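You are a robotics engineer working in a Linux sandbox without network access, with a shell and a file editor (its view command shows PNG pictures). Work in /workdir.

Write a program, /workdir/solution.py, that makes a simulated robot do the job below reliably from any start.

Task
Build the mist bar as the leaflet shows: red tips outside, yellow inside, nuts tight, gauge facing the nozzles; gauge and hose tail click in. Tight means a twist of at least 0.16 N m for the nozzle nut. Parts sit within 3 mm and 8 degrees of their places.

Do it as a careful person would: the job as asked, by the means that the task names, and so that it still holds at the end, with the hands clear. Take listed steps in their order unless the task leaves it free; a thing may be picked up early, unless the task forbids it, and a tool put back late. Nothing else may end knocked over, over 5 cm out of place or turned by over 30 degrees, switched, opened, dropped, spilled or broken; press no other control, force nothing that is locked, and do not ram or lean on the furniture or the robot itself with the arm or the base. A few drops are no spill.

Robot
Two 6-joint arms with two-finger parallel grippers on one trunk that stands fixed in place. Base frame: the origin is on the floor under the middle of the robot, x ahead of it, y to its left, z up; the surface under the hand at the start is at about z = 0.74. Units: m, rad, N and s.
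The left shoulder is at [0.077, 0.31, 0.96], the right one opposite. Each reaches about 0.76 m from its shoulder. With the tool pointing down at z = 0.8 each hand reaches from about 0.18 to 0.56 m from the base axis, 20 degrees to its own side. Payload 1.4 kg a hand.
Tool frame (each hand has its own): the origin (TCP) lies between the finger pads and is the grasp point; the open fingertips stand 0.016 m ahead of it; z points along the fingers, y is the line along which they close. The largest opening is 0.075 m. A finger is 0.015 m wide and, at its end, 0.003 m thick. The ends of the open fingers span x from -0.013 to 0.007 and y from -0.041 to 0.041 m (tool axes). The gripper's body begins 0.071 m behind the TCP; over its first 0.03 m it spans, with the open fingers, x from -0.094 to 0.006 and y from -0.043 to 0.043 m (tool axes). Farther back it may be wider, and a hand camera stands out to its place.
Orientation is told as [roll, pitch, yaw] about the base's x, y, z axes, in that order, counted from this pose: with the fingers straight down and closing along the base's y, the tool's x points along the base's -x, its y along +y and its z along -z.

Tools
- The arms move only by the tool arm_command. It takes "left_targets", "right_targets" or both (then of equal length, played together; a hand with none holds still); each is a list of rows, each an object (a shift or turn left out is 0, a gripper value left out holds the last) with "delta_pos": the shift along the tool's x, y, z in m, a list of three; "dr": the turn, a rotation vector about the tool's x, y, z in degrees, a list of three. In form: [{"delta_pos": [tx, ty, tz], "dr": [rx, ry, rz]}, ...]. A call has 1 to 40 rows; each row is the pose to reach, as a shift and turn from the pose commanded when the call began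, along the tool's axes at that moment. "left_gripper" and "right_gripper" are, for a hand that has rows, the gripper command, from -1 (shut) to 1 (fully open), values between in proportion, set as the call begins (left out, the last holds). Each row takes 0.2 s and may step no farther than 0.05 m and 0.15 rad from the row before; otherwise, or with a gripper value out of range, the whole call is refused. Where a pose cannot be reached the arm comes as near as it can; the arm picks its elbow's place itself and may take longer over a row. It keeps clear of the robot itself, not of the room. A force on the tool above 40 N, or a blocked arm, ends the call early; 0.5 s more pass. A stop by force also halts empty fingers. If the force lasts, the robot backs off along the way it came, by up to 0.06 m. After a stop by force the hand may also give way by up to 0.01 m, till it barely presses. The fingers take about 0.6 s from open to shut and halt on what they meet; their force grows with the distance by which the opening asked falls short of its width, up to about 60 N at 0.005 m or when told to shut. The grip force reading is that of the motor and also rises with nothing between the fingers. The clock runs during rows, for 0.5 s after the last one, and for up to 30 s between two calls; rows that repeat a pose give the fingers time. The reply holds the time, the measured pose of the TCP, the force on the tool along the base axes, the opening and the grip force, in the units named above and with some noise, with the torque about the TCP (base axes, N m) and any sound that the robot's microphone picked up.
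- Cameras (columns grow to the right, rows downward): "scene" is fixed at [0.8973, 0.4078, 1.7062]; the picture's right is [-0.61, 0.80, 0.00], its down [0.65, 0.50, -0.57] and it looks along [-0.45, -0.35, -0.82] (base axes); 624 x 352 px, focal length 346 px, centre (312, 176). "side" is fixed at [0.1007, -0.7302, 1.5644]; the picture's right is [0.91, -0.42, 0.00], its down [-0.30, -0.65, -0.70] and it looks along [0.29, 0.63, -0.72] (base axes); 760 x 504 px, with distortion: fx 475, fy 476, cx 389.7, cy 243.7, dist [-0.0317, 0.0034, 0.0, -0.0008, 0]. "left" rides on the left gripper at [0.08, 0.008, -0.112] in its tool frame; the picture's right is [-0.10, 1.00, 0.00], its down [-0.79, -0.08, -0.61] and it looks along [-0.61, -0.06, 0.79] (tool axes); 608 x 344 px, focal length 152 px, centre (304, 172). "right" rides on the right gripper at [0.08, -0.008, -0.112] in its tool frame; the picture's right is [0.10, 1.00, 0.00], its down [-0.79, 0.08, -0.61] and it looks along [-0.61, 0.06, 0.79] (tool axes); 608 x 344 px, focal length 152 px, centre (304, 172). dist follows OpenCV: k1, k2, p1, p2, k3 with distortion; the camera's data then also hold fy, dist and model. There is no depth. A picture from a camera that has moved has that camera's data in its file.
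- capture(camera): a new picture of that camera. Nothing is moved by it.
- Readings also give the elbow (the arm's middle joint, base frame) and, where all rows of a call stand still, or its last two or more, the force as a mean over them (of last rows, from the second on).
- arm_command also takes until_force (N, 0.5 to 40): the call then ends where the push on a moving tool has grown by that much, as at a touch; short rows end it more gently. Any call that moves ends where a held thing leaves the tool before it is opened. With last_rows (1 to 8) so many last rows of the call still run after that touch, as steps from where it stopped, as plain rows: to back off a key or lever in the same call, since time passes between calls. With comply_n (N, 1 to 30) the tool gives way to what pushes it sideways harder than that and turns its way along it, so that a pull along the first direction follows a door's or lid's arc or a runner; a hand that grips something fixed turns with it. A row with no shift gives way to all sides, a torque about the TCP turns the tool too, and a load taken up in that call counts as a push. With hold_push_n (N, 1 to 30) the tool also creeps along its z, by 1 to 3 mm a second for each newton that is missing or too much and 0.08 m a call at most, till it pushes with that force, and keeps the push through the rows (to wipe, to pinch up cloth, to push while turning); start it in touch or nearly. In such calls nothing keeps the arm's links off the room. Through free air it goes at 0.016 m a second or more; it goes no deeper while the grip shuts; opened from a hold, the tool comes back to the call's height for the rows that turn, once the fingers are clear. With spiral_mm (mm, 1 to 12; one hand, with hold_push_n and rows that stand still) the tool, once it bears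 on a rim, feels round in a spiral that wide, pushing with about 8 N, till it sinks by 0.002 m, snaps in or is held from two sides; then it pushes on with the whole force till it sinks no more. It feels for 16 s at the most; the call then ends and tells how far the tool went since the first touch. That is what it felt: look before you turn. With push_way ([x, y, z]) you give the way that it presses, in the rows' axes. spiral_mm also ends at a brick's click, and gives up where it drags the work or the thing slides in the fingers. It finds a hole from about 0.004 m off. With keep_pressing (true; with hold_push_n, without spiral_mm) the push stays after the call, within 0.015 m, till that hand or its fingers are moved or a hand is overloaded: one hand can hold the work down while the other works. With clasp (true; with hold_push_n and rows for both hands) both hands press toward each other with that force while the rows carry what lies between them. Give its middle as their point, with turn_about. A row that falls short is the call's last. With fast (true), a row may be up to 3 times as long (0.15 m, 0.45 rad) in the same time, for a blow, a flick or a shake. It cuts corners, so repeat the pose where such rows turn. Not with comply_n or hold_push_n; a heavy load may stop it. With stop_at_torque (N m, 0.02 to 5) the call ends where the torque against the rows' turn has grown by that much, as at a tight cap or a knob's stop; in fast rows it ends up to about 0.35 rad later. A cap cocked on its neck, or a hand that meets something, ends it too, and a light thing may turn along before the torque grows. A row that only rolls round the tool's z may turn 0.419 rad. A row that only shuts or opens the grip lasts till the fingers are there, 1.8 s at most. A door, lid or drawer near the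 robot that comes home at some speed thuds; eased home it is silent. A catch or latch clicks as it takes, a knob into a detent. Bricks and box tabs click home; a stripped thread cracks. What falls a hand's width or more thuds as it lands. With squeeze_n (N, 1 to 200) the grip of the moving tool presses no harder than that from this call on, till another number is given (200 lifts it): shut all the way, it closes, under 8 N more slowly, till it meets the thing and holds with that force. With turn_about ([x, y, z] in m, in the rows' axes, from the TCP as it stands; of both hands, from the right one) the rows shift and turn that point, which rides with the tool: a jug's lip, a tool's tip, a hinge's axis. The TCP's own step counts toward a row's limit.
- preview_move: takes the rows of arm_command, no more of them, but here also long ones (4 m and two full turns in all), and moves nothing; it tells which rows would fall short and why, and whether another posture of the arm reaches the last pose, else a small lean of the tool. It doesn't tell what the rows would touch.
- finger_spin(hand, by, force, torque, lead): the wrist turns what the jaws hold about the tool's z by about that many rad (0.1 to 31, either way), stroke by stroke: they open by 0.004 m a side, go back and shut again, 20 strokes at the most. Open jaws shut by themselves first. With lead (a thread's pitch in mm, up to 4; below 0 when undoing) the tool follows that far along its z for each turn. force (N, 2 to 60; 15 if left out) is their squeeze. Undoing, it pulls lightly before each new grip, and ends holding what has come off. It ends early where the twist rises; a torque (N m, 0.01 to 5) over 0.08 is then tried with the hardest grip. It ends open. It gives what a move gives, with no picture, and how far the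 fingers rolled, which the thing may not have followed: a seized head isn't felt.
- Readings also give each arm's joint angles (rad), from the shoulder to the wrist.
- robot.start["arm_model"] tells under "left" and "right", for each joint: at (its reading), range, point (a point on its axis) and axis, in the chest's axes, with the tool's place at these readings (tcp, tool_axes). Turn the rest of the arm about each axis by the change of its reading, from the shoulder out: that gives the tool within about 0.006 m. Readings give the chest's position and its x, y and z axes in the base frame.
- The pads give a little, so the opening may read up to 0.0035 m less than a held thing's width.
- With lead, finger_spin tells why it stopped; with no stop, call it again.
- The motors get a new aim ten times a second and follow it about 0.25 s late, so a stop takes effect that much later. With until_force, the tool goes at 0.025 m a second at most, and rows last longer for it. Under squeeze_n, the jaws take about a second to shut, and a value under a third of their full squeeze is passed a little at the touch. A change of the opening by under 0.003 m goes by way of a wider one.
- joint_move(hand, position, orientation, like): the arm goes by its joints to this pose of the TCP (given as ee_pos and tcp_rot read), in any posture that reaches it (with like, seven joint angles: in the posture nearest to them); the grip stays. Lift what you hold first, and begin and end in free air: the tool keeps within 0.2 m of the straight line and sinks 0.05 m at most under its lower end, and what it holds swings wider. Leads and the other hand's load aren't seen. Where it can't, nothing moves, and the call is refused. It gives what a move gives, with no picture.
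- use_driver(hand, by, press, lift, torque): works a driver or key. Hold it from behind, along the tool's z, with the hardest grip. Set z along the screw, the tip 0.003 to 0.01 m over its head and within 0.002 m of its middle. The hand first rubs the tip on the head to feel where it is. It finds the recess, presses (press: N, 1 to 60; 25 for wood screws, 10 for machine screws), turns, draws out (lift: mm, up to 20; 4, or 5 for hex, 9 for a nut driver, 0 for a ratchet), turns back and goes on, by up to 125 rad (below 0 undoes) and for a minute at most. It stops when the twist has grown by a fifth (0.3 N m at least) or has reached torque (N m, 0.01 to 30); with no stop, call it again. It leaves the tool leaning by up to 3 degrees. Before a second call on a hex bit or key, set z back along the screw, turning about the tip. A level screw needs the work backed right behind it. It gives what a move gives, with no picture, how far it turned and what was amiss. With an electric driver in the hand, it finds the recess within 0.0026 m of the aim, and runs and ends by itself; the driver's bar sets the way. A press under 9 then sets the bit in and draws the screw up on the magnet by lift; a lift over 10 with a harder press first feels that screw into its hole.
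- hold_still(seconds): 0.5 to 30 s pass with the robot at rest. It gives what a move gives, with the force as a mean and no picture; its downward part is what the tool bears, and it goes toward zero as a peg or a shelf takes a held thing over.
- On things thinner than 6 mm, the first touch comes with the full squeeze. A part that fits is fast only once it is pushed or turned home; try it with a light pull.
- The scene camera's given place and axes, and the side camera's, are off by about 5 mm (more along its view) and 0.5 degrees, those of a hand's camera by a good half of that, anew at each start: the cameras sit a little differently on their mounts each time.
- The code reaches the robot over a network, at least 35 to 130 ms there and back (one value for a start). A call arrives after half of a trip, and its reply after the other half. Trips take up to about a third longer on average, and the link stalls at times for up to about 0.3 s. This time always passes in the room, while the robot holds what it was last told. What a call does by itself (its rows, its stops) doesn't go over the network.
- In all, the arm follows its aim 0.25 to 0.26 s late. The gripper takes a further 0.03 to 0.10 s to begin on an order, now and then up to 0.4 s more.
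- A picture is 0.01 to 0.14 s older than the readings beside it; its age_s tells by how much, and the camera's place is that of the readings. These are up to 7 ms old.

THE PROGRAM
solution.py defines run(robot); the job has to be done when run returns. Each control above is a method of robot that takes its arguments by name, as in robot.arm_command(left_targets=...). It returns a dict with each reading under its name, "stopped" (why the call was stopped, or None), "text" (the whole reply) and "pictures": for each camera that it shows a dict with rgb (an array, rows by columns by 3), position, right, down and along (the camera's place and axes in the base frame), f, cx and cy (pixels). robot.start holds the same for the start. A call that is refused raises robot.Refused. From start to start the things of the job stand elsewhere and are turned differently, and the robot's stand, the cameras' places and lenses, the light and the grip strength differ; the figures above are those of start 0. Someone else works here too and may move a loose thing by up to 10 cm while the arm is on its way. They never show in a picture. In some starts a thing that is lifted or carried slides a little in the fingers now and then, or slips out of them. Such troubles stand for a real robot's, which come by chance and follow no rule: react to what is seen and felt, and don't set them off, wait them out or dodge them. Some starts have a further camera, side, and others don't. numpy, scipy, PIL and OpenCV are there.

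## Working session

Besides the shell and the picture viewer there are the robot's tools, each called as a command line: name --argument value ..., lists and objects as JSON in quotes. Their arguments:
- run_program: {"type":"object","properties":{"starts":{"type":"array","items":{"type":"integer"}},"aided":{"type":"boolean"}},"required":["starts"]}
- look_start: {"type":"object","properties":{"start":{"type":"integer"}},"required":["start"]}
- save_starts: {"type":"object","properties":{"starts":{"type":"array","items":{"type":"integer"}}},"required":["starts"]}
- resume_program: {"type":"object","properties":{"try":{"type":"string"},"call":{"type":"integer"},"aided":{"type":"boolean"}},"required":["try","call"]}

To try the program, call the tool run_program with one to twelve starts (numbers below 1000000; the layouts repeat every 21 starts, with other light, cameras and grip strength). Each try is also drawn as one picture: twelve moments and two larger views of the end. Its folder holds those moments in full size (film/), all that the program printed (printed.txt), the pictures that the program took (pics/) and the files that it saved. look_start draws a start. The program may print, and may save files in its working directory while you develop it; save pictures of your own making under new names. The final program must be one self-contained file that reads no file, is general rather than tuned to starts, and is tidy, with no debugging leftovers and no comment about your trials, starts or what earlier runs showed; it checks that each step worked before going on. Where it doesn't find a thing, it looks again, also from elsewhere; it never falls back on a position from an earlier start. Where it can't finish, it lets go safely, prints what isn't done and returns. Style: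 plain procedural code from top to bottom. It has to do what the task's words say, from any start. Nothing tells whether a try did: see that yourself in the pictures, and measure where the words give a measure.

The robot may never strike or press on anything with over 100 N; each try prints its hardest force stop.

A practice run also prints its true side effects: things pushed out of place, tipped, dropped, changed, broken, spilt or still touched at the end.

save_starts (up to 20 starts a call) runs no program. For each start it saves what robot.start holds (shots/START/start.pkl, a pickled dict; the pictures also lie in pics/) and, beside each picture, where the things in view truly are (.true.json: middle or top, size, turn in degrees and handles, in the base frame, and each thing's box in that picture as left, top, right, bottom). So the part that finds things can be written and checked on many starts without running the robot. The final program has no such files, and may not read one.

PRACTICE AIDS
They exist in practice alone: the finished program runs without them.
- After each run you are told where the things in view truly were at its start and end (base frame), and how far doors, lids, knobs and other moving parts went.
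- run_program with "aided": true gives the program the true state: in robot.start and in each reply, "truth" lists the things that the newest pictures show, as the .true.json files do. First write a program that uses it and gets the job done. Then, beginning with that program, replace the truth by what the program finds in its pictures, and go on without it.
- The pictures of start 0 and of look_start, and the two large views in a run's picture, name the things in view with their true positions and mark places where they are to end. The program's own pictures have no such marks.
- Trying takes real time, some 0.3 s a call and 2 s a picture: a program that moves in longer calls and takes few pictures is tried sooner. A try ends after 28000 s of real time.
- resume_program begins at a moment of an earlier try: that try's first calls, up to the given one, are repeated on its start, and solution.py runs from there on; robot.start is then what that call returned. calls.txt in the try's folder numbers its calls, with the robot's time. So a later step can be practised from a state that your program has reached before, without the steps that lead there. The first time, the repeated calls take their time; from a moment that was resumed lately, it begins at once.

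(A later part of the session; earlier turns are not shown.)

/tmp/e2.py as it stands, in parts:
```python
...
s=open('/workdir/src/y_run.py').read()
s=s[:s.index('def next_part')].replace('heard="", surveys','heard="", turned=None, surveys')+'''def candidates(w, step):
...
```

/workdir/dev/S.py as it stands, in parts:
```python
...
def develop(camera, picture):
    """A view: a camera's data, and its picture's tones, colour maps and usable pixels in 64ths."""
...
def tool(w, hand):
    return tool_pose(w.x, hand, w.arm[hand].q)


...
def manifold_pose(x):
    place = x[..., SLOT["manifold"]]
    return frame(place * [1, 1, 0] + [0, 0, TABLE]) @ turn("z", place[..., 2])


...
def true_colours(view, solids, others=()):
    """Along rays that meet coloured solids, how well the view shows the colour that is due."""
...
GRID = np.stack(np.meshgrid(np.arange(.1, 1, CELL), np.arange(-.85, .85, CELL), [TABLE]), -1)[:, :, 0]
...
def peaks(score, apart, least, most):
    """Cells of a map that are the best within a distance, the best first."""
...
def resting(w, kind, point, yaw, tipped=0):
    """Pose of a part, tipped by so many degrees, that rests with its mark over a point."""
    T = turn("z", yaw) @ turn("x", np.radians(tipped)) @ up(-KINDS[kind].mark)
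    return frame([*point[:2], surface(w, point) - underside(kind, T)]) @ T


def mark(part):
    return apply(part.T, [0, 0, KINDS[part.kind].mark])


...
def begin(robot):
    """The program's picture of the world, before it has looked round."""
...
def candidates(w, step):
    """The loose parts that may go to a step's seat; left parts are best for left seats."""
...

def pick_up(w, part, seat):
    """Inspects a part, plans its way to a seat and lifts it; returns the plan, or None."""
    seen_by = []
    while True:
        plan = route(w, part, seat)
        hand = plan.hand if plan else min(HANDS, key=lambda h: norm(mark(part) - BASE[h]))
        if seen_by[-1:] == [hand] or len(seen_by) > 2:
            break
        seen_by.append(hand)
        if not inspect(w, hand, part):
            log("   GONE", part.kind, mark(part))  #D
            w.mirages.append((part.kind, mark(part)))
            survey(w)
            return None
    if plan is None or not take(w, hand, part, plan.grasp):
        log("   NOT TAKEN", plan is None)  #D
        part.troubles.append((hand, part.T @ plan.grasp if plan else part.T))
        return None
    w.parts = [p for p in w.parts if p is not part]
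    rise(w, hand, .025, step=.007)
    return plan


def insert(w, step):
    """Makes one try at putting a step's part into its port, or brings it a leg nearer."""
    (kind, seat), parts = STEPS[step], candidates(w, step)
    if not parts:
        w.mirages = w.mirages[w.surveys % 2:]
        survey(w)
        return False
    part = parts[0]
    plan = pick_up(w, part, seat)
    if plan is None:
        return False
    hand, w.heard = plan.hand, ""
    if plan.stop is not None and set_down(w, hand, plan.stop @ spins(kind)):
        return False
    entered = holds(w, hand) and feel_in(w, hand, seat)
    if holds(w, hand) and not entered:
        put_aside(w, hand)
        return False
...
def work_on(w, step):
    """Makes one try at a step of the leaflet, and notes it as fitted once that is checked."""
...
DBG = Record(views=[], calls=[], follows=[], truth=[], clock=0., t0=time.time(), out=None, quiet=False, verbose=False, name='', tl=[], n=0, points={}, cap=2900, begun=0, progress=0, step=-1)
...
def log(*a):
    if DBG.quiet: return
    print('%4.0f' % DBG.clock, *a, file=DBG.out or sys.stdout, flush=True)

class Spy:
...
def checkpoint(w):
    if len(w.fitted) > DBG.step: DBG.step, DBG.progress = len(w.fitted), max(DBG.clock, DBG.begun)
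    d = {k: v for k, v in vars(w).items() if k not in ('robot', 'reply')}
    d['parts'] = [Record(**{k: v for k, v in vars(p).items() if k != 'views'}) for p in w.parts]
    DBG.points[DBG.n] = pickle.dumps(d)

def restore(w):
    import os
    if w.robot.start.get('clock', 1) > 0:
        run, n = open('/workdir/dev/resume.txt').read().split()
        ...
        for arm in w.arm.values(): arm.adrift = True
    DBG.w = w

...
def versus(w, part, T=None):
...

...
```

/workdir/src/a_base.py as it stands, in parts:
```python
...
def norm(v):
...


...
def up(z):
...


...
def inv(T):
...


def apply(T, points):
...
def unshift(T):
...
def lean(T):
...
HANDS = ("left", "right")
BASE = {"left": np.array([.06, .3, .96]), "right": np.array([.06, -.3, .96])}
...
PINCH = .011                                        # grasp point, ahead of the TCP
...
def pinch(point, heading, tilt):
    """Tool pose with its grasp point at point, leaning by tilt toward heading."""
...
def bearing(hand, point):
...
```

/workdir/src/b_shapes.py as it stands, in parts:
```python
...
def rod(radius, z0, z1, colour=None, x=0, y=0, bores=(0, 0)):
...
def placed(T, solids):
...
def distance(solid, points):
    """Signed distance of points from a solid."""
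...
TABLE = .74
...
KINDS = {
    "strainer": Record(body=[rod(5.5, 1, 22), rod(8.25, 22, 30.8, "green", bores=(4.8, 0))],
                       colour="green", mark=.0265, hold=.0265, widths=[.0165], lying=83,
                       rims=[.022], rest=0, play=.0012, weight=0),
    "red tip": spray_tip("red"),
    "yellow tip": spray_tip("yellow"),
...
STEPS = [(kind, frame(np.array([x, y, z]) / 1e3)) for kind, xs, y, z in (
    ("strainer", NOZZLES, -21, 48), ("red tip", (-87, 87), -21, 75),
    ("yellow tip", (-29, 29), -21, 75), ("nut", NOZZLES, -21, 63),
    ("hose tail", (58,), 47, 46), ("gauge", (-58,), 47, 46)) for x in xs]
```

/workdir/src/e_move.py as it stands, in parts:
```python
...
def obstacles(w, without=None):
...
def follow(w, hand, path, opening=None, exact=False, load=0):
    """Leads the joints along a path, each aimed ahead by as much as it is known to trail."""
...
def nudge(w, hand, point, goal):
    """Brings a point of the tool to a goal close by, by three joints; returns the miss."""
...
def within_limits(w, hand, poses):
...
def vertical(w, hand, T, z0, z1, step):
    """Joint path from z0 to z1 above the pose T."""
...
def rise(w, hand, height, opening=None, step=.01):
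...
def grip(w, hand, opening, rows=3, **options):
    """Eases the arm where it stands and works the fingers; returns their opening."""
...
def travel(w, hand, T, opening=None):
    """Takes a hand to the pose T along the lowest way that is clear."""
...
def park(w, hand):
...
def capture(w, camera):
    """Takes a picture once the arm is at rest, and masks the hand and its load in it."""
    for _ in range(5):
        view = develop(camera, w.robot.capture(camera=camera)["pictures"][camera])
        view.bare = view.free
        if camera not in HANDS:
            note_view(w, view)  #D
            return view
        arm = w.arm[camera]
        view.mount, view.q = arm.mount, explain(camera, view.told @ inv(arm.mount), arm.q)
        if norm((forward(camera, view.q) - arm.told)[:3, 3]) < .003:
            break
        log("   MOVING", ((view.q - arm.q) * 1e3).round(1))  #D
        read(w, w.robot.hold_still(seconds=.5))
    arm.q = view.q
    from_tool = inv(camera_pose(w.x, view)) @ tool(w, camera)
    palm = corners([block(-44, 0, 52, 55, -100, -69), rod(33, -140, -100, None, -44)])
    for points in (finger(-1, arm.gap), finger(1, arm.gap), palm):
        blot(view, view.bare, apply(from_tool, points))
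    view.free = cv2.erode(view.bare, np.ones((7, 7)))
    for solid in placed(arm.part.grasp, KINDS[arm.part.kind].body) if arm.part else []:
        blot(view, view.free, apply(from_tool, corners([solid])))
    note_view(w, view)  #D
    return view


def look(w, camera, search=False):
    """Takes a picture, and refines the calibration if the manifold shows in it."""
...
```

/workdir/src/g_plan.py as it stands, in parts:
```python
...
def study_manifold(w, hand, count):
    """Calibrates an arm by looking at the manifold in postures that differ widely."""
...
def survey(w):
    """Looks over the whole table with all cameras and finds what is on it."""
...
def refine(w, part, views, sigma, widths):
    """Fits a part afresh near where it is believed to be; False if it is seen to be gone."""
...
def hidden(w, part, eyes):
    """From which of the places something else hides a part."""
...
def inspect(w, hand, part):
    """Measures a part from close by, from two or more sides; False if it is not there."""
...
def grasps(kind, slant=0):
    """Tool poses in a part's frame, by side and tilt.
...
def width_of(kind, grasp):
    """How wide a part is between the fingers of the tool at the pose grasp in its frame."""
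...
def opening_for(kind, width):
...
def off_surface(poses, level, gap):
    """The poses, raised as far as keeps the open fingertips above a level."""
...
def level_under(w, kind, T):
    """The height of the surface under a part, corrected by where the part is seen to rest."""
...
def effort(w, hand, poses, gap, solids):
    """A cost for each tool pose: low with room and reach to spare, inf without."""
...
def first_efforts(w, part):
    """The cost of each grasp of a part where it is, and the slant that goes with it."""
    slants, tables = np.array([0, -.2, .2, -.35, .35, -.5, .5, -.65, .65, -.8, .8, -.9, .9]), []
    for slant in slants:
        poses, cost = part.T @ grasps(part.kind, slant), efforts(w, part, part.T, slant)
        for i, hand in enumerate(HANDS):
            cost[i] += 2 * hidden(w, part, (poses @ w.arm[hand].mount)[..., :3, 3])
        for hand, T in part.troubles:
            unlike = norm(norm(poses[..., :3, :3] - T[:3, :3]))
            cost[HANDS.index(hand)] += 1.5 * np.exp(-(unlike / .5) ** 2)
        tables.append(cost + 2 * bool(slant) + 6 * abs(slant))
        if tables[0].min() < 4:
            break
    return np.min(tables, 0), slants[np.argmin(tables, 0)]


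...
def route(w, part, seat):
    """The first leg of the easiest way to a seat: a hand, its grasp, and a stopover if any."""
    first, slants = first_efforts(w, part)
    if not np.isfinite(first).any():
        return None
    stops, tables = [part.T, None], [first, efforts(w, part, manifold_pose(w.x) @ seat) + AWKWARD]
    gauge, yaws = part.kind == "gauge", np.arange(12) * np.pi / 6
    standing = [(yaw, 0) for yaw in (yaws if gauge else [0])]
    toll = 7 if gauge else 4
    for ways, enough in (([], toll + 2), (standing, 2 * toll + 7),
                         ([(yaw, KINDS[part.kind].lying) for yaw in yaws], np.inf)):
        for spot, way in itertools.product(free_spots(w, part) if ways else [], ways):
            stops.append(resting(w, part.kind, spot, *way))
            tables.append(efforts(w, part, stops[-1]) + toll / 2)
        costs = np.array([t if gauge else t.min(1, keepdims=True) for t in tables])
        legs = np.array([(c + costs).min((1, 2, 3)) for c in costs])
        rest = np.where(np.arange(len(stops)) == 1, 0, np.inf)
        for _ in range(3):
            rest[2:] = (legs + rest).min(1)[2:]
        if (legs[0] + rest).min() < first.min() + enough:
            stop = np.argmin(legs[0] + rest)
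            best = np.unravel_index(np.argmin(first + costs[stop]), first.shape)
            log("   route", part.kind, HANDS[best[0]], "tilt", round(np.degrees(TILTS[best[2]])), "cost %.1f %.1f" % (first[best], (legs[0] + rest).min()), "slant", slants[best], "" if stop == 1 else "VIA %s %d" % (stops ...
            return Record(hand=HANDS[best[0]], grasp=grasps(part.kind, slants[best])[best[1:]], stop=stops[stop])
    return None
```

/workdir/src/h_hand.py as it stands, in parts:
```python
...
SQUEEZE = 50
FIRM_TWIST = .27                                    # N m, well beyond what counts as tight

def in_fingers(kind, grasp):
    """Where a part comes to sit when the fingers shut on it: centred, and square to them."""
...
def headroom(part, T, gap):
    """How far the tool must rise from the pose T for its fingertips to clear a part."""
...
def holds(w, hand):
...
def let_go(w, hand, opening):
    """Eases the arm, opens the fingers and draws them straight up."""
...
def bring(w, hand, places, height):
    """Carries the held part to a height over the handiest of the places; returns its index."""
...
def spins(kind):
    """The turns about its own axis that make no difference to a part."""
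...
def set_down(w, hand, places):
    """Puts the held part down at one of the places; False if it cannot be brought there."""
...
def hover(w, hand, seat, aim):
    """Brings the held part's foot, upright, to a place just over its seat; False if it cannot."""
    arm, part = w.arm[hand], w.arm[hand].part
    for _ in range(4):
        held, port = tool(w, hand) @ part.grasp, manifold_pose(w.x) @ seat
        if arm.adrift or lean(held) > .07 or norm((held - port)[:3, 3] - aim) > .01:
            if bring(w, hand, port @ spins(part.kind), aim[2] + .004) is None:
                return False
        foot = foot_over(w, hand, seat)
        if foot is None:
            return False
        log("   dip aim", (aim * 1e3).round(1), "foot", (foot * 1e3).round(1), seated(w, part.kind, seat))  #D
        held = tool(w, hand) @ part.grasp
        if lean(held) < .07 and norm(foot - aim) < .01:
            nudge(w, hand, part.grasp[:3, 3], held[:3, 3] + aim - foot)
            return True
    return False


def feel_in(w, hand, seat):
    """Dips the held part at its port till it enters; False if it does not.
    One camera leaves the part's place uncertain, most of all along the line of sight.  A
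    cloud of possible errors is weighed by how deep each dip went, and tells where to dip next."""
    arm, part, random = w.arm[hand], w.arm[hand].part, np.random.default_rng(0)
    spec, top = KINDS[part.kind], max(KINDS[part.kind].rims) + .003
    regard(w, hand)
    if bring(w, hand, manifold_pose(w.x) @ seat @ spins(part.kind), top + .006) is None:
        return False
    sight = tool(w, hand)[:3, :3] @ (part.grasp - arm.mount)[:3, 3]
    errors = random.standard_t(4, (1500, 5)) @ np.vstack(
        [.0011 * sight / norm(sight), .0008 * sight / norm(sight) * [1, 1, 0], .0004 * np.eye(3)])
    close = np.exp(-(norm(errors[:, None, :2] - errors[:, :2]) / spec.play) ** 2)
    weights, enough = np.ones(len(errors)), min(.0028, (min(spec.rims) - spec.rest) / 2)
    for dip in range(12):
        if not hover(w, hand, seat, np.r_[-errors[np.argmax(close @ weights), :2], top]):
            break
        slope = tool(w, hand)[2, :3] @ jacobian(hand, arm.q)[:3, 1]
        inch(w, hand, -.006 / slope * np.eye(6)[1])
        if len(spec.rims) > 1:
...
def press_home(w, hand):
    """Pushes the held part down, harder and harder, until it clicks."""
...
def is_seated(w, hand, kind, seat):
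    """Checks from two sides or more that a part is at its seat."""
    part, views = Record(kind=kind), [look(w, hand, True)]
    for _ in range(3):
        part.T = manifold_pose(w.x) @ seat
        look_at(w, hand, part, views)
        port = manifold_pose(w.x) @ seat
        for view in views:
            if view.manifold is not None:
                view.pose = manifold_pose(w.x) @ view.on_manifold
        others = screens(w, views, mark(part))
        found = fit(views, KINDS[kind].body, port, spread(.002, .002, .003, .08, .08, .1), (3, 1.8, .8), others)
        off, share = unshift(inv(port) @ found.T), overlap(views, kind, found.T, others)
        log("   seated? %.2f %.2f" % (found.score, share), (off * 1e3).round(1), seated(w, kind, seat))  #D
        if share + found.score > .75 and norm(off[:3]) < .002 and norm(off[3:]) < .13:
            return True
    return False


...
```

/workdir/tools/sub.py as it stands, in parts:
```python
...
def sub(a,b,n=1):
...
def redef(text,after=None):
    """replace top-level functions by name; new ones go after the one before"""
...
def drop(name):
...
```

```bash
cd /workdir && python - <<'E'
import sys; sys.path.insert(0,'tools')
from sub import *
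redef('''
def free_spots(w, part, near=None):
    """Open places on the table or a board: handy for one arm or for both, or else near a point."""
    room, points = w.table, GRID + [0, 0, .012]
    for solid in obstacles(w, part):
        if any(np.allclose(solid.T, board.T) for board in w.boards):
            edge = (np.abs(apply(inv(solid.T), points)) - solid.half)[..., :2].max(-1)
            room = np.minimum(room, 2 * np.abs(edge))
        else:
            low = solid.T[2, 3] < TABLE + .015 and not solid.colour
            room = np.minimum(room, distance(solid, points) * (1.6 if low else 1))
    room = np.where(room > .045, np.minimum(room, .08), -np.inf)
    left, right = (norm((GRID - BASE[hand])[..., :2]) for hand in HANDS)
    if near is not None:
        worth = room - .3 * norm(GRID - near) - 2 * np.maximum(np.minimum(left, right) - .64, 0)
        return [GRID[cell] for cell in peaks(worth, .04, -1, 6)]
    return [GRID[cell] for reach, count in ((left, 2), (right, 2), (np.maximum(left, right), 4))
            for cell in peaks(room - .3 * np.abs(reach - .4) - .03 * norm(GRID - mark(part)), .07, -1, count)]


def shut_softly(w, hand, width):
    """Shuts the fingers slowly, so that a part can settle between them."""
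    for _ in range(4):
        before = w.arm[hand].gap
        gap = grip(w, hand, 0, 4, squeeze_n=6)
        if gap < width + .001 or gap > before - .001:
            break


def take(w, hand, part, plan):
    """Brings the fingers round a part by sight, and grips it; False if that fails."""
    arm, width = w.arm[hand], width_of(part.kind, plan.grasp)
    part.opening = opening_for(part.kind, width)
    goal = off_surface(part.T @ plan.grasp, level_under(w, part.kind, part.T), part.opening)
    hover = headroom(part, goal, part.opening)
    travel(w, hand, up(hover) @ goal, part.opening)
    view = look(w, hand)
    there = not arm.adrift and refine(w, part, part.views + [view], .004, (3, 1.8, 1))
    for attempt in range(4):
        there = there and refine(w, part, [view], .001, (2.5, 1.5, .8))
        goal = off_surface(part.T @ plan.grasp, level_under(w, part.kind, part.T), part.opening)
        miss = (goal - tool(w, hand))[:3, 3]
        log("   take", attempt, (miss * 1e3).round(1), versus(w, part))  #D
        if not there or norm(miss) < .005 or attempt == 3:
            break
        there = follow(w, hand, vertical(w, hand, goal, -miss[2], .001, .004), exact=True)
        view = look(w, hand)
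    if there and nudge(w, hand, [0, 0, PINCH], apply(goal, [0, 0, PINCH])) < .004:
        shut_softly(w, hand, width)
        held = inv(tool(w, hand)) @ part.T
        askew = plan.shaky and width + .0015 < arm.gap < width + .01
        if not askew and abs(arm.gap - width) < .004:
            held = in_fingers(part.kind, held)
            grip(w, hand, 0, 4, squeeze_n=15 if plan.shaky else SQUEEZE)
        log("   gap", arm.gap, w.reply[hand + "_finger_force"], (apply(inv(held), [0, 0, PINCH]) * 1e3).round(1), "ASKEW" * int(askew))  #D
        if askew or abs(arm.gap - width) < .0025:
            arm.part, part.grasp, part.taken = part, held, held
            return True
    grip(w, hand, part.opening)
    rise(w, hand, hover)
    return False
''','let_go')
drop('shut_softly')
redef('''
def shut_softly(w, hand, width):
    """Shuts the fingers slowly, so that a part can settle between them."""
    for _ in range(4):
        before = w.arm[hand].gap
        gap = grip(w, hand, 0, 4, squeeze_n=6)
        if gap < width + .001 or gap > before - .001:
            break
''','let_go')
sub('''            return Record(hand=HANDS[best[0]], grasp=grasps(part.kind, slants[best])[best[1:]], stop=stops[stop])
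    return None
''','''            return Record(hand=HANDS[best[0]], grasp=grasps(part.kind, slants[best])[best[1:]],
                          stop=stops[stop], shaky=abs(slants[best]) > .25 and not gauge)
    return None


def in_the_way(w, part, seat):
    """A loose part that had better be moved before this one is taken to its seat, or None."""
    others = [p for p in w.parts if p is not part and len(p.troubles) < 2]
    for other in others:
        if norm(mark(other) - (manifold_pose(w.x) @ seat)[:3, 3]) < .035:
            return other
    least, blocker = first_efforts(w, part)[0].min() - 3, None
    for other in others if least > 3 else []:
        if norm(mark(other) - mark(part)) < .22:
            rest = Record(**{**vars(w), "parts": [p for p in w.parts if p is not other]})
            cost = first_efforts(rest, part)[0].min()
            if cost < least:
                least, blocker = cost, other
    if blocker: log("   BLOCKER", blocker.kind, mark(blocker), least)  #D
    return blocker
''')
sub('''            cost[i] += 2 * hidden(w, part, (poses @ w.arm[hand].mount)[..., :3, 3])''','''            cost[i] += 2 * hidden(w, part, (poses @ w.arm[hand].mount)[..., :3, 3]) + .7 * (hand != w.busy)''')
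redef('''
def put_aside(w, hand, spots=()):
    """Frees a hand: what it holds goes to an open place, standing if the grasp allows."""
    part = w.arm[hand].part
    ways = list(itertools.product(np.arange(8) * np.pi / 4, (0, KINDS[part.kind].lying)))
    for _ in range(3):
        places = [resting(w, part.kind, spot, *way) @ spins(part.kind)[::3]
                  for way in ways for spot in spots or free_spots(w, part)]
        if holds(w, hand) and places and set_down(w, hand, np.vstack(places)):
            return
        spots = ()
    log("   LOST", part.kind, w.arm[hand].gap)  #D
    let_go(w, hand, part.opening)


def widest_stroke(w, seat):
    """The hand and the tool poses for the longest clockwise stroke at a nut."""
    point, best = apply(manifold_pose(w.x) @ seat, [0, 0, .016]), (-np.inf, None, None)
    solids = [s for s in obstacles(w) if norm((s.T[:3, 3] - point)[:2]) > .002]
    for hand, tilt in itertools.product(HANDS, np.radians(np.arange(10, 71, 5))):
        poses = pinch(point, bearing(hand, point) - NOTCH * np.arange(-20, 21), tilt) @ up(.004)
        good = effort(w, hand, poses, opening_for("nut", .028), solids) < 3.2
        for usable, group in itertools.groupby(range(len(poses)), good.__getitem__):
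            arc = poses[list(group)]
            worth = len(arc) / 2 - 7 * abs(tilt - .35) - norm(point - BASE[hand]) + (hand == w.busy)
            if usable and len(arc) > 4 and worth > best[0]:
                best = worth, hand, arc
    if best[1]: log("   stroke", best[1], len(best[2]), round(180 - np.degrees(lean(best[2][0]))))  #D
    return best[1:]


def stroke(w, hand, path, twists):
    """Grips a nut and turns it along a path, warily near its end; True once it is tight.

    twists gathers the torque readings; their median is the joints' own friction."""
    arm, strain, rest = w.arm[hand], np.zeros(1), path[1:]
    grip(w, hand, 0, 4, squeeze_n=.8 * SQUEEZE)
    while rest and abs(arm.gap - .028) < .002 and not arm.adrift:
        count = 1 if strain[-1] > .1 else max(3, int((FREE_TURN - w.turned) / NOTCH))
        before, rows, rest = tool(w, hand), rest[:count], rest[count:]
        follow(w, hand, rows[::-2][::-1])
        w.turned -= unshift(tool(w, hand) @ inv(before))[5]
        twists.append(w.reply[hand + "_torque"][2])
        strain = np.array(twists[-6:]) - np.median(twists + [.07] * 8)
        log("     twist", len(rest), twists[-1], arm.gap, w.reply[hand + "_ft_force"], w.heard)  #D
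        if (strain[-1] > FIRM_TWIST or (strain > .17).sum() == 6) and not arm.adrift:
            return True
    return False


def tighten(w, seat):
    """Screws a nut down stroke by stroke, until it is home and has taken a firm twist."""
    twists, wide = [], opening_for("nut", .028)
    for _ in range(10):
        (hand, arc), planned = widest_stroke(w, seat), manifold_pose(w.x)
        if hand is None:
            break
        travel(w, hand, up(.035) @ arc[0], wide)
        if look(w, hand, True).manifold is None or np.abs(manifold_pose(w.x) - planned).max() > .02:
            study_manifold(w, hand, 1)
            continue
        arc = manifold_pose(w.x) @ inv(planned) @ arc
        approach = vertical(w, hand, arc[0], .035, .003, .006)
        for _ in range(4):
            path = within_limits(w, hand, up(.003 - min(w.turned, 19) * .00024) @ arc)
            follow(w, hand, approach + path[:1], exact=True)
            tight = stroke(w, hand, path, twists)
            log("   turned", round(np.degrees(w.turned)), tight)  #D
            if tight or w.arm[hand].adrift or abs(w.arm[hand].gap - .028) > .002:
                break
            grip(w, hand, wide, 2)
            approach = path[:0:-2]
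        let_go(w, hand, wide)
        if tight and is_seated(w, hand, "nut", seat):
            return True
    return False
''')
sub('''FIRM_TWIST = .27 ''','''NOTCH = .061                                        # rad, a step of a stroke at a nut
FREE_TURN = 17                                      # rad that a nut runs freely at least
FIRM_TWIST = .27 ''')
sub('''        if share + found.score > .75 and norm(off[:3]) < .002 and norm(off[3:]) < .13:
            return True
    return False''','''        if (share + found.score > .75 and norm(off[:2]) < .0025 and abs(off[2]) < .002
                and norm(off[3:]) < .13):
            return views
    return []''')
sub('''"""Checks from two sides or more that a part is at its seat."""''','''"""Views from two sides or more that show a part at its seat; none if it is not there."""''')
sub('''            if bring(w, hand, port @ spins(part.kind), aim[2] + .004) is None:''','''            rise(w, hand, .015)
            if bring(w, hand, port @ spins(part.kind), aim[2] + .004) is None:''')
sub('''    errors = random.standard_t(4, (1500, 5)) @ np.vstack(
        [.0011 * sight / norm(sight), .0008 * sight / norm(sight) * [1, 1, 0], .0004 * np.eye(3)])''','''    depth = np.hypot(.0011, 1.2 * norm((part.grasp - part.taken)[:3, 3]))
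    errors = random.standard_t(4, (1000, 5)) @ np.vstack(
        [depth * sight / norm(sight), .0008 * sight / norm(sight) * [1, 1, 0], .0004 * np.eye(3)])''')
sub('''        view = develop(camera, w.robot.capture(camera=camera)["pictures"][camera])
''','''        reply = w.robot.capture(camera=camera)
        w.heard += str(reply.get("heard") or "")
        view = develop(camera, reply["pictures"][camera])
''')
redef('''
def pick_up(w, part, seat):
    """Inspects a part, plans its way to a seat and lifts it; returns the plan, or None."""
    seen_by = []
    while True:
        plan = route(w, part, seat)
        hand = plan.hand if plan else min(HANDS, key=lambda h: norm(mark(part) - BASE[h]))
        if seen_by[-1:] == [hand] or len(seen_by) > 2:
            break
        seen_by.append(hand)
        if not inspect(w, hand, part):
            log("   GONE", part.kind, mark(part))  #D
            w.mirages.append((part.kind, mark(part)))
            survey(w)
            return None
    if plan is None or not take(w, hand, part, plan):
        log("   NOT TAKEN", plan is None)  #D
        part.troubles.append((hand, part.T @ plan.grasp if plan else part.T))
        return None
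    w.parts = [p for p in w.parts if p is not part]
    rise(w, hand, .025, step=.007)
    if plan.shaky:
        put_aside(w, hand, free_spots(w, part, mark(part)))
        return None
    return plan


def tip_is_missing(w, step, views):
    """Whether the views show no tip in a nut; if so, the tip's step is to be done again."""
    for earlier, (kind, seat) in list(w.fitted.items()):
        if "tip" in kind and seat[0, 3] == STEPS[step][1][0, 3]:
            top = placed(manifold_pose(w.x) @ seat, [rod(5, 13, 18, KINDS[kind].colour)])
            shown = np.concatenate([true_colours(view, top) for view in views])
            if len(shown) and shown.mean() < .15:
                log("   TIP MISSING", shown.mean())  #D
                del w.fitted[earlier]
                return True
    return False


def insert(w, step):
    """Makes one try at putting a step's part into its port, or brings it a leg nearer."""
    (kind, seat), parts = STEPS[step], candidates(w, step)
    if not parts:
        w.mirages = w.mirages[w.surveys % 2:]
        survey(w)
        return False
    part = parts[0]
    blocker = in_the_way(w, part, seat)
    if blocker:
        plan = pick_up(w, blocker, dict(STEPS)[blocker.kind])
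        if plan:
            put_aside(w, plan.hand, [s for s in free_spots(w, blocker) if norm(s - mark(part)) > .23])
        return False
    plan = pick_up(w, part, seat)
    if plan is None:
        return False
    hand, w.heard = plan.hand, ""
    if plan.stop is not None and set_down(w, hand, plan.stop @ spins(kind)):
        return False
    entered = holds(w, hand) and feel_in(w, hand, seat)
    if holds(w, hand) and not entered:
        put_aside(w, hand)
        return False
    clicked = entered and kind in ("hose tail", "gauge") and press_home(w, hand)
    let_go(w, hand, part.opening)
    views = is_seated(w, hand, kind, seat @ up(KINDS[kind].rest))
    if clicked or views and not (kind == "nut" and tip_is_missing(w, step, views)):
        return True
    log("   NOT SEATED")  #D
    part.T, part.upright = manifold_pose(w.x) @ seat @ up(min(KINDS[kind].rims)), False
    if entered and inspect(w, hand, part):
        w.parts.append(part)
    else:
        survey(w)
    return False


def run(robot):
    robot = Spy(robot)  #D
    w, tries = begin(robot), [0] * len(STEPS)
    restore(w)  #D
    for hand in HANDS:
        park(w, hand)
    while left := [step for step in range(len(STEPS)) if step not in w.fitted]:
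        if tries[left[0]] == 14:
            print("Not done:", ", ".join(STEPS[step][0] for step in left))
            break
        tries[left[0]] += 1
        work_on(w, left[0])
    for hand in HANDS:
        park(w, hand)
''')
E
sed -i 's/\bis_seated\b/seen_seated/g' src/*.py
cat > dev/m_far.py <<'E'

def job(robot):
    robot = Spy(robot); w = begin(robot); restore(w); DBG.cap = 900
    for hand in HANDS: park(w, hand)
    survey(w); checkpoint(w); log('STEP call', DBG.n)
    reach = lambda p: min(norm((mark(p) - BASE[h])[:2]) for h in HANDS)
    for _ in range(12):
        far = sorted([p for p in w.parts if reach(p) > .69 and len(p.troubles) < 3], key=reach)
        if not far: break
        DBG.progress = DBG.clock
        part = far[0]; seat = dict(STEPS)[part.kind]; log('STEP', part.kind, reach(part), 'call', DBG.n); checkpoint(w)
        blocker = in_the_way(w, part, seat)
        plan = pick_up(w, blocker or part, dict(STEPS)[(blocker or part).kind])
        if plan: put_aside(w, plan.hand, [s for s in free_spots(w, blocker or part) if norm(s - mark(part)) > .23])
run.__defaults__ = (job,)
E
python tools/build.py dev/m_far.py
```

```text
(no output)
```

run_program --starts '[8,16,20,29,37,41,12,62]' --aided true

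```text
start 8: the program ran to its end; ended at 1015 s after 554 calls; force stops 1, the hardest at 40 N; side effects: none; picture: runs/019_start8/film.png
truly, at the start (base frame, m): mist bar manifold middle [0.495, 0.048, 0.775], turned -138.0 degrees; nozzle strainer middle [0.788, 0.465, 0.755], turned -109.0 degrees; red spray tip middle [0.773, 0.237, 0.757], turned 114.0 degrees; nozzle strainer middle [0.511, 0.227, 0.755], turned -99.0 degrees; yellow spray tip middle [0.748, 0.132, 0.757], turned -118.0 degrees; nozzle strainer middle [0.761, 0.402, 0.763], turned 78.0 degrees; yellow spray tip middle [0.581, 0.183, 0.749], turned 71.0 degrees; nozzle strainer middle [0.546, -0.068, 0.755], turned 106.0 degrees; red spray tip middle [0.723, 0.372, 0.757], turned -50.0 degrees; nozzle nut middle [0.503, -0.112, 0.751], turned 170.0 degrees; nozzle nut middle [0.229, -0.16, 0.759], turned 54.0 degrees; nozzle nut middle [0.348, 0.138, 0.751], turned 22.0 degrees; nozzle nut middle [0.364, -0.087, 0.759], turned 47.0 degrees; pressure gauge middle [0.795, 0.178, 0.787], turned 120.0 degrees; hose tail middle [0.451, 0.168, 0.768], turned -90.0 degrees; white fittings board middle [0.286, -0.165, 0.749], turned -133.0 degrees
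truly, at the end (base frame, m): mist bar manifold middle [0.495, 0.048, 0.775], turned -138.0 degrees; nozzle strainer middle [0.502, 0.083, 0.804], turned 54.0 degrees; red spray tip middle [0.416, 0.005, 0.824], turned 52.0 degrees; nozzle strainer middle [0.459, 0.044, 0.804], turned -125.0 degrees; yellow spray tip middle [0.768, 0.108, 0.749], turned -102.0 degrees; nozzle strainer middle [0.545, 0.122, 0.804], turned 55.0 degrees; yellow spray tip middle [0.502, 0.082, 0.824], turned 91.0 degrees; nozzle strainer middle [0.416, 0.005, 0.804], turned 111.0 degrees; red spray tip middle [0.545, 0.122, 0.824], turned -59.0 degrees; nozzle nut middle [0.503, -0.112, 0.751], turned 170.0 degrees; nozzle nut middle [0.229, -0.16, 0.759], turned 54.0 degrees; nozzle nut middle [0.348, 0.138, 0.751], turned 22.0 degrees; nozzle nut middle [0.364, -0.087, 0.759], turned 47.0 degrees; pressure gauge middle [0.794, 0.177, 0.787], turned 120.0 degrees; hose tail middle [0.451, 0.168, 0.768], turned -90.0 degrees; white fittings board middle [0.286, -0.165, 0.749], turned -133.0 degrees
Not done: yellow tip, nut, nut, nut, nut, hose tail, gauge

start 16: the program crashed; ended at 2000 s after 989 calls; force stops 0; side effects: mistbar base is still touched; picture: runs/019_start16/film.png
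truly, at the start (base frame, m): mist bar manifold middle [0.519, -0.106, 0.775], turned 89.0 degrees; nozzle strainer middle [0.694, 0.221, 0.755], turned 18.0 degrees; red spray tip middle [0.399, 0.17, 0.757], turned 103.0 degrees; nozzle strainer middle [0.611, 0.245, 0.763], turned 138.0 degrees; yellow spray tip middle [0.757, 0.126, 0.749], turned 23.0 degrees; nozzle strainer middle [0.35, -0.119, 0.755], turned 175.0 degrees; yellow spray tip middle [0.337, 0.198, 0.749], turned -76.0 degrees; nozzle strainer middle [0.744, 0.18, 0.755], turned -74.0 degrees; red spray tip middle [0.534, 0.111, 0.757], turned 30.0 degrees; nozzle nut middle [0.539, -0.313, 0.759], turned 92.0 degrees; nozzle nut middle [0.418, -0.244, 0.755], turned -176.0 degrees; nozzle nut middle [0.414, -0.548, 0.751], turned 137.0 degrees; nozzle nut middle [0.49, -0.303, 0.759], turned -165.0 degrees; pressure gauge middle [0.599, 0.065, 0.787], turned 128.0 degrees; hose tail middle [0.34, -0.322, 0.768], turned 147.0 degrees; white fittings board middle [0.522, -0.387, 0.749], turned -91.0 degrees
truly, at the end (base frame, m): mist bar manifold middle [0.518, -0.106, 0.775], turned 89.0 degrees; nozzle strainer middle [0.539, -0.077, 0.804], turned -12.0 degrees; red spray tip middle [0.54, -0.02, 0.824], turned 86.0 degrees; nozzle strainer middle [0.54, -0.02, 0.804], turned 114.0 degrees; yellow spray tip middle [0.539, -0.077, 0.824], turned 10.0 degrees; nozzle strainer middle [0.537, -0.193, 0.804], turned 151.0 degrees; yellow spray tip middle [0.538, -0.135, 0.824], turned -140.0 degrees; nozzle strainer middle [0.538, -0.135, 0.804], turned -129.0 degrees; red spray tip middle [0.537, -0.193, 0.824], turned 6.0 degrees; nozzle nut middle [0.538, -0.135, 0.814], turned 32.0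 degrees; nozzle nut middle [0.418, -0.244, 0.755], turned -176.0 degrees; nozzle nut middle [0.537, -0.193, 0.814], turned -175.0 degrees; nozzle nut middle [0.539, -0.077, 0.814], turned -118.0 degrees; pressure gauge middle [0.599, 0.065, 0.787], turned 128.0 degrees; hose tail middle [0.34, -0.322, 0.768], turned 147.0 degrees; white fittings board middle [0.522, -0.387, 0.749], turned -91.0 degrees
Traceback (most recent call last):
  File "solution.py", line 1934, in run
    work_on(w, left[0])
    ~~~~~~~^^^^^^^^^^^^
  File "solution.py", line 1817, in work_on
    if w.turned is None and insert(w, step):
                            ~~~~~~^^^^^^^^^
  File "solution.py", line 1789, in insert
    plan = pick_up(w, part, seat)
  File "solution.py", line 1750, in pick_up
    if plan is None or not take(w, hand, part, plan):
                           ~~~~^^^^^^^^^^^^^^^^^^^^^
  File "solution.py", line 1444, in take
    if there and nudge(w, hand, [0, 0, PINCH], apply(goal, [0, 0, PINCH])) < .004:
                 ~~~~~^^^^^^^^^^^^^^^^^^^^^^^^^^^^^^^^^^^^^^^^^^^^^^^^^^^^
  File "solution.py", line 766, in nudge
    inch(w, hand, step, extra)
    ~~~~^^^^^^^^^^^^^^^^^^^^^^
  File "solution.py", line 751, in inch
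    return command(w, hand, [arm.q + lead + share * step for share in (.6, 1)])
  File "solution.py", line 680, in command
    read(w, w.robot.arm_command(**options))
            ~~~~~~~~~~~~~~~~~~~^^^^^^^^^^^
  File "solution.py", line 1860, in call
    if DBG.clock - DBG.begun > DBG.cap or DBG.clock - DBG.progress > 600: raise TimeoutError
                                                                          ^^^^^^^^^^^^^^^^^^
TimeoutError

start 20: the program crashed; ended at 1075 s after 475 calls; force stops 0; side effects: mistbar tip3 on the floor; picture: runs/019_start20/film.png
truly, at the start (base frame, m): mist bar manifold middle [0.517, 0.138, 0.775], turned 87.0 degrees; nozzle strainer middle [0.497, 0.3, 0.755], turned -130.0 degrees; red spray tip middle [0.392, 0.406, 0.749], turned 173.0 degrees; nozzle strainer middle [0.399, 0.179, 0.755], turned 142.0 degrees; yellow spray tip middle [0.796, 0.43, 0.749], turned 124.0 degrees; nozzle strainer middle [0.414, 0.23, 0.755], turned 84.0 degrees; yellow spray tip middle [0.644, 0.316, 0.757], turned 37.0 degrees; nozzle strainer middle [0.406, 0.27, 0.755], turned -32.0 degrees; red spray tip middle [0.549, 0.62, 0.749], turned 61.0 degrees; nozzle nut middle [0.542, -0.253, 0.759], turned -103.0 degrees; nozzle nut middle [0.388, 0.118, 0.751], turned -154.0 degrees; nozzle nut middle [0.522, -0.151, 0.759], turned 118.0 degrees; nozzle nut middle [0.43, -0.115, 0.759], turned 65.0 degrees; pressure gauge middle [0.473, 0.621, 0.779], turned -170.0 degrees; hose tail middle [0.611, -0.224, 0.776], turned -5.0 degrees; white fittings board middle [0.549, -0.171, 0.749], turned -96.0 degrees
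truly, at the end (base frame, m): mist bar manifold middle [0.517, 0.138, 0.775], turned 87.0 degrees; nozzle strainer middle [0.543, 0.225, 0.804], turned -140.0 degrees; red spray tip middle [0.533, 0.05, 0.824], turned 147.0 degrees; nozzle strainer middle [0.533, 0.05, 0.804], turned 124.0 degrees; yellow spray tip middle [0.796, 0.43, 0.749], turned 124.0 degrees; nozzle strainer middle [0.536, 0.109, 0.804], turned 62.0 degrees; yellow spray tip middle [0.644, 0.316, 0.757], turned 37.0 degrees; nozzle strainer middle [0.539, 0.166, 0.804], turned -43.0 degrees; nozzle nut middle [0.542, -0.253, 0.759], turned -103.0 degrees; nozzle nut middle [0.388, 0.118, 0.751], turned -154.0 degrees; nozzle nut middle [0.522, -0.151, 0.759], turned 118.0 degrees; nozzle nut middle [0.43, -0.115, 0.759], turned 65.0 degrees; pressure gauge middle [0.473, 0.621, 0.779], turned -170.0 degrees; hose tail middle [0.611, -0.224, 0.776], turned -5.0 degrees; white parts board middle [0.557, 0.435, 0.75], turned -90.0 degrees; mist bar leaflet middle [0.87, 0.1, 0.873], turned -103.0 degrees
Traceback (most recent call last):
  File "solution.py", line 1934, in run
    work_on(w, left[0])
    ~~~~~~~^^^^^^^^^^^^
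  File "solution.py", line 1817, in work_on
    if w.turned is None and insert(w, step):
                            ~~~~~~^^^^^^^^^
  File "solution.py", line 1780, in insert
    survey(w)
    ~~~~~~^^^
  File "solution.py", line 1131, in survey
    views.append(capture(w, hand))
                 ~~~~~~~^^^^^^^^^
  File "solution.py", line 850, in capture
    reply = w.robot.capture(camera=camera)
  File "solution.py", line 1860, in call
    if DBG.clock - DBG.begun > DBG.cap or DBG.clock - DBG.progress > 600: raise TimeoutError
                                                                          ^^^^^^^^^^^^^^^^^^
TimeoutError

start 29: the program crashed; ended at 1156 s after 730 calls; force stops 0; side effects: mistbar tip0 is still touched; picture: runs/019_start29/film.png
truly, at the start (base frame, m): mist bar manifold middle [0.495, 0.048, 0.775], turned -138.0 degrees; nozzle strainer middle [0.787, 0.466, 0.755], turned -109.0 degrees; red spray tip middle [0.773, 0.237, 0.757], turned 114.0 degrees; nozzle strainer middle [0.511, 0.227, 0.755], turned -99.0 degrees; yellow spray tip middle [0.748, 0.132, 0.757], turned -118.0 degrees; nozzle strainer middle [0.761, 0.403, 0.763], turned 78.0 degrees; yellow spray tip middle [0.581, 0.183, 0.749], turned 71.0 degrees; nozzle strainer middle [0.546, -0.068, 0.755], turned 106.0 degrees; red spray tip middle [0.723, 0.372, 0.757], turned -50.0 degrees; nozzle nut middle [0.503, -0.112, 0.751], turned 170.0 degrees; nozzle nut middle [0.229, -0.16, 0.759], turned 54.0 degrees; nozzle nut middle [0.348, 0.138, 0.751], turned 22.0 degrees; nozzle nut middle [0.364, -0.087, 0.759], turned 47.0 degrees; pressure gauge middle [0.795, 0.178, 0.787], turned 120.0 degrees; hose tail middle [0.451, 0.168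, 0.768], turned -90.0 degrees; white fittings board middle [0.286, -0.165, 0.749], turned -133.0 degrees
truly, at the end (base frame, m): mist bar manifold middle [0.495, 0.048, 0.775], turned -138.0 degrees; nozzle strainer middle [0.545, 0.122, 0.804], turned -165.0 degrees; red spray tip middle [0.414, 0.009, 0.851], turned 165.0 degrees; nozzle strainer middle [0.459, 0.045, 0.804], turned -120.0 degrees; yellow spray tip middle [0.746, 0.133, 0.757], turned -118.0 degrees; nozzle strainer middle [0.502, 0.083, 0.804], turned 30.0 degrees; yellow spray tip middle [0.581, 0.183, 0.749], turned 71.0 degrees; nozzle strainer middle [0.416, 0.006, 0.804], turned 62.0 degrees; red spray tip middle [0.545, 0.122, 0.824], turned -71.0 degrees; nozzle nut middle [0.503, -0.112, 0.751], turned 170.0 degrees; nozzle nut middle [0.229, -0.16, 0.759], turned 54.0 degrees; nozzle nut middle [0.348, 0.138, 0.751], turned 22.0 degrees; nozzle nut middle [0.364, -0.087, 0.759], turned 47.0 degrees; pressure gauge middle [0.794, 0.179, 0.787], turned 120.0 degrees; hose tail middle [0.451, 0.168, 0.768], turned -90.0 degrees; white fittings board middle [0.286, -0.165, 0.749], turned -133.0 degrees
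Traceback (most recent call last):
  File "solution.py", line 1934, in run
    work_on(w, left[0])
    ~~~~~~~^^^^^^^^^^^^
  File "solution.py", line 1817, in work_on
    if w.turned is None and insert(w, step):
                            ~~~~~~^^^^^^^^^
  File "solution.py", line 1797, in insert
    put_aside(w, hand)
    ~~~~~~~~~^^^^^^^^^
  File "solution.py", line 1526, in put_aside
    if holds(w, hand) and places and set_down(w, hand, np.vstack(places)):
                                     ~~~~~~~~^^^^^^^^^^^^^^^^^^^^^^^^^^^^
  File "solution.py", line 1499, in set_down
    if bring(w, hand, places, .02) is None:
       ~~~~~^^^^^^^^^^^^^^^^^^^^^^
  File "solution.py", line 1486, in bring
    if holds(w, hand) and travel(w, hand, up(height) @ poses[best]) and holds(w, hand):
                          ~~~~~~^^^^^^^^^^^^^^^^^^^^^^^^^^^^^^^^^^^
  File "solution.py", line 832, in travel
    return follow(w, hand, way[1:] + ending[1:] if np.allclose(way[-1], ending[0], atol=1e-3)
  File "solution.py", line 737, in follow
    arrived = command(w, hand, aims[1:], opening)
  File "solution.py", line 680, in command
    read(w, w.robot.arm_command(**options))
            ~~~~~~~~~~~~~~~~~~~^^^^^^^^^^^
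  File "solution.py", line 1860, in call
    if DBG.clock - DBG.begun > DBG.cap or DBG.clock - DBG.progress > 600: raise TimeoutError
                                                                          ^^^^^^^^^^^^^^^^^^
TimeoutError

start 37: the program ran to its end; ended at 1837 s after 976 calls; force stops 0; side effects: none; picture: runs/019_start37/film.png
truly, at the start (base frame, m): mist bar manifold middle [0.519, -0.106, 0.775], turned 89.0 degrees; nozzle strainer middle [0.694, 0.221, 0.755], turned 18.0 degrees; red spray tip middle [0.399, 0.17, 0.757], turned 103.0 degrees; nozzle strainer middle [0.611, 0.245, 0.763], turned 138.0 degrees; yellow spray tip middle [0.757, 0.126, 0.749], turned 23.0 degrees; nozzle strainer middle [0.35, -0.119, 0.755], turned 175.0 degrees; yellow spray tip middle [0.337, 0.198, 0.749], turned -76.0 degrees; nozzle strainer middle [0.744, 0.18, 0.755], turned -74.0 degrees; red spray tip middle [0.534, 0.111, 0.757], turned 30.0 degrees; nozzle nut middle [0.539, -0.313, 0.759], turned 92.0 degrees; nozzle nut middle [0.418, -0.244, 0.755], turned -176.0 degrees; nozzle nut middle [0.414, -0.548, 0.751], turned 137.0 degrees; nozzle nut middle [0.49, -0.303, 0.759], turned -165.0 degrees; pressure gauge middle [0.599, 0.065, 0.787], turned 128.0 degrees; hose tail middle [0.34, -0.322, 0.768], turned 147.0 degrees; white fittings board middle [0.522, -0.387, 0.749], turned -91.0 degrees
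truly, at the end (base frame, m): mist bar manifold middle [0.517, -0.106, 0.775], turned 89.0 degrees; red spray tip middle [0.539, -0.02, 0.824], turned 87.0 degrees; nozzle strainer middle [0.539, -0.02, 0.804], turned 114.0 degrees; yellow spray tip middle [0.538, -0.077, 0.824], turned -4.0 degrees; yellow spray tip middle [0.537, -0.136, 0.824], turned -140.0 degrees; red spray tip middle [0.536, -0.193, 0.824], turned 8.0 degrees; nozzle nut middle [0.537, -0.135, 0.814], turned 95.0 degrees; nozzle nut middle [0.539, -0.019, 0.814], turned 150.0 degrees; nozzle nut middle [0.536, -0.193, 0.814], turned -166.0 degrees; nozzle nut middle [0.538, -0.077, 0.814], turned -115.0 degrees; pressure gauge middle [0.469, -0.163, 0.826], turned 88.0 degrees; hose tail middle [0.471, -0.047, 0.814], turned -176.0 degrees; white fittings board middle [0.522, -0.387, 0.749], turned -91.0 degrees; white parts board middle [0.507, 0.185, 0.75], turned -90.0 degrees

start 41: the program ran to its end; ended at 823 s after 453 calls; force stops 0; side effects: none; picture: runs/019_start41/film.png
truly, at the start (base frame, m): mist bar manifold middle [0.517, 0.138, 0.775], turned 87.0 degrees; nozzle strainer middle [0.497, 0.3, 0.755], turned -130.0 degrees; red spray tip middle [0.392, 0.406, 0.749], turned 173.0 degrees; nozzle strainer middle [0.399, 0.179, 0.755], turned 142.0 degrees; yellow spray tip middle [0.796, 0.43, 0.749], turned 124.0 degrees; nozzle strainer middle [0.414, 0.23, 0.755], turned 84.0 degrees; yellow spray tip middle [0.644, 0.316, 0.757], turned 37.0 degrees; nozzle strainer middle [0.406, 0.27, 0.755], turned -32.0 degrees; red spray tip middle [0.549, 0.62, 0.749], turned 61.0 degrees; nozzle nut middle [0.542, -0.253, 0.759], turned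 -103.0 degrees; nozzle nut middle [0.388, 0.118, 0.751], turned -154.0 degrees; nozzle nut middle [0.522, -0.151, 0.759], turned 118.0 degrees; nozzle nut middle [0.43, -0.115, 0.759], turned 65.0 degrees; pressure gauge middle [0.473, 0.621, 0.779], turned -170.0 degrees; hose tail middle [0.611, -0.224, 0.776], turned -5.0 degrees; white fittings board middle [0.549, -0.171, 0.749], turned -96.0 degrees
truly, at the end (base frame, m): mist bar manifold middle [0.517, 0.138, 0.775], turned 87.0 degrees; nozzle strainer middle [0.543, 0.224, 0.804], turned -143.0 degrees; red spray tip middle [0.533, 0.05, 0.824], turned 124.0 degrees; nozzle strainer middle [0.533, 0.05, 0.804], turned 132.0 degrees; yellow spray tip middle [0.807, 0.44, 0.748], turned 143.0 degrees; nozzle strainer middle [0.536, 0.108, 0.804], turned 66.0 degrees; yellow spray tip middle [0.536, 0.109, 0.824], turned 12.0 degrees; nozzle strainer middle [0.539, 0.166, 0.804], turned -43.0 degrees; red spray tip middle [0.543, 0.224, 0.824], turned 21.0 degrees; nozzle nut middle [0.542, -0.253, 0.759], turned -103.0 degrees; nozzle nut middle [0.388, 0.118, 0.751], turned -154.0 degrees; nozzle nut middle [0.522, -0.151, 0.759], turned 118.0 degrees; nozzle nut middle [0.43, -0.115, 0.759], turned 65.0 degrees; pressure gauge middle [0.473, 0.621, 0.779], turned -170.0 degrees; hose tail middle [0.611, -0.224, 0.776], turned -5.0 degrees; white parts board middle [0.557, 0.435, 0.75], turned -90.0 degrees
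Not done: yellow tip, nut, nut, nut, nut, hose tail, gauge

start 12: the program ran to its end; ended at 1860 s after 1098 calls; force stops 0; side effects: none; picture: runs/019_start12/film.png
truly, at the start (base frame, m): mist bar manifold middle [0.589, -0.008, 0.775], turned 6.0 degrees; nozzle strainer middle [0.495, 0.358, 0.763], turned -31.0 degrees; red spray tip middle [0.485, 0.433, 0.749], turned -70.0 degrees; nozzle strainer middle [0.705, 0.185, 0.755], turned -66.0 degrees; yellow spray tip middle [0.394, 0.107, 0.749], turned -76.0 degrees; nozzle strainer middle [0.601, 0.112, 0.763], turned -47.0 degrees; yellow spray tip middle [0.537, 0.34, 0.757], turned 92.0 degrees; nozzle strainer middle [0.587, 0.294, 0.763], turned -157.0 degrees; red spray tip middle [0.491, -0.144, 0.749], turned 49.0 degrees; nozzle nut middle [0.428, -0.029, 0.751], turned 176.0 degrees; nozzle nut middle [0.562, -0.304, 0.759], turned 127.0 degrees; nozzle nut middle [0.403, -0.324, 0.751], turned -83.0 degrees; nozzle nut middle [0.518, -0.551, 0.751], turned -178.0 degrees; pressure gauge middle [0.789, 0.249, 0.779], turned -25.0 degrees; hose tail middle [0.423, -0.142, 0.768], turned 37.0 degrees; white fittings board middle [0.585, -0.315, 0.749], turned -90.0 degrees
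truly, at the end (base frame, m): mist bar manifold middle [0.588, -0.011, 0.775], turned 6.0 degrees; red spray tip middle [0.676, -0.023, 0.824], turned -108.0 degrees; yellow spray tip middle [0.561, -0.035, 0.824], turned -79.0 degrees; yellow spray tip middle [0.619, -0.028, 0.824], turned 83.0 degrees; nozzle strainer middle [0.619, -0.028, 0.803], turned 178.0 degrees; red spray tip middle [0.504, -0.041, 0.824], turned 67.0 degrees; nozzle nut middle [0.677, -0.023, 0.814], turned 153.0 degrees; nozzle nut middle [0.619, -0.029, 0.814], turned 21.0 degrees; nozzle nut middle [0.562, -0.035, 0.814], turned -54.0 degrees; nozzle nut middle [0.504, -0.042, 0.814], turned -132.0 degrees; pressure gauge middle [0.525, 0.029, 0.826], turned 6.0 degrees; hose tail middle [0.641, 0.042, 0.814], turned 80.0 degrees; white fittings board middle [0.585, -0.315, 0.749], turned -90.0 degrees; white parts board middle [0.557, 0.235, 0.75], turned -90.0 degrees

start 62: the program ran to its end; ended at 842 s after 446 calls; force stops 0; side effects: none; picture: runs/019_start62/film.png
truly, at the start (base frame, m): mist bar manifold middle [0.517, 0.138, 0.775], turned 87.0 degrees; nozzle strainer middle [0.497, 0.3, 0.755], turned -130.0 degrees; red spray tip middle [0.392, 0.406, 0.749], turned 173.0 degrees; nozzle strainer middle [0.399, 0.179, 0.755], turned 142.0 degrees; yellow spray tip middle [0.796, 0.43, 0.749], turned 124.0 degrees; nozzle strainer middle [0.414, 0.23, 0.755], turned 84.0 degrees; yellow spray tip middle [0.644, 0.316, 0.757], turned 37.0 degrees; nozzle strainer middle [0.406, 0.27, 0.755], turned -32.0 degrees; red spray tip middle [0.549, 0.62, 0.749], turned 61.0 degrees; nozzle nut middle [0.542, -0.253, 0.759], turned -103.0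 degrees; nozzle nut middle [0.388, 0.118, 0.751], turned -154.0 degrees; nozzle nut middle [0.522, -0.151, 0.759], turned 118.0 degrees; nozzle nut middle [0.43, -0.115, 0.759], turned 65.0 degrees; pressure gauge middle [0.473, 0.621, 0.779], turned -170.0 degrees; hose tail middle [0.611, -0.224, 0.776], turned -5.0 degrees; white parts board middle [0.557, 0.435, 0.75], turned -90.0 degrees
truly, at the end (base frame, m): mist bar manifold middle [0.517, 0.138, 0.775], turned 87.0 degrees; nozzle strainer middle [0.543, 0.224, 0.804], turned -140.0 degrees; red spray tip middle [0.533, 0.051, 0.824], turned 124.0 degrees; nozzle strainer middle [0.533, 0.051, 0.804], turned 124.0 degrees; yellow spray tip middle [0.799, 0.496, 0.748], turned 100.0 degrees; nozzle strainer middle [0.536, 0.108, 0.804], turned 178.0 degrees; yellow spray tip middle [0.536, 0.108, 0.824], turned 11.0 degrees; nozzle strainer middle [0.539, 0.166, 0.804], turned -43.0 degrees; red spray tip middle [0.543, 0.224, 0.824], turned 42.0 degrees; nozzle nut middle [0.542, -0.253, 0.759], turned -103.0 degrees; nozzle nut middle [0.391, 0.115, 0.751], turned -154.0 degrees; nozzle nut middle [0.522, -0.151, 0.759], turned 118.0 degrees; nozzle nut middle [0.43, -0.115, 0.759], turned 65.0 degrees; pressure gauge middle [0.473, 0.621, 0.779], turned -170.0 degrees; hose tail middle [0.611, -0.224, 0.776], turned -5.0 degrees; white parts board middle [0.557, 0.435, 0.75], turned -90.0 degrees
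Not done: yellow tip, nut, nut, nut, nut, hose tail, gauge
```

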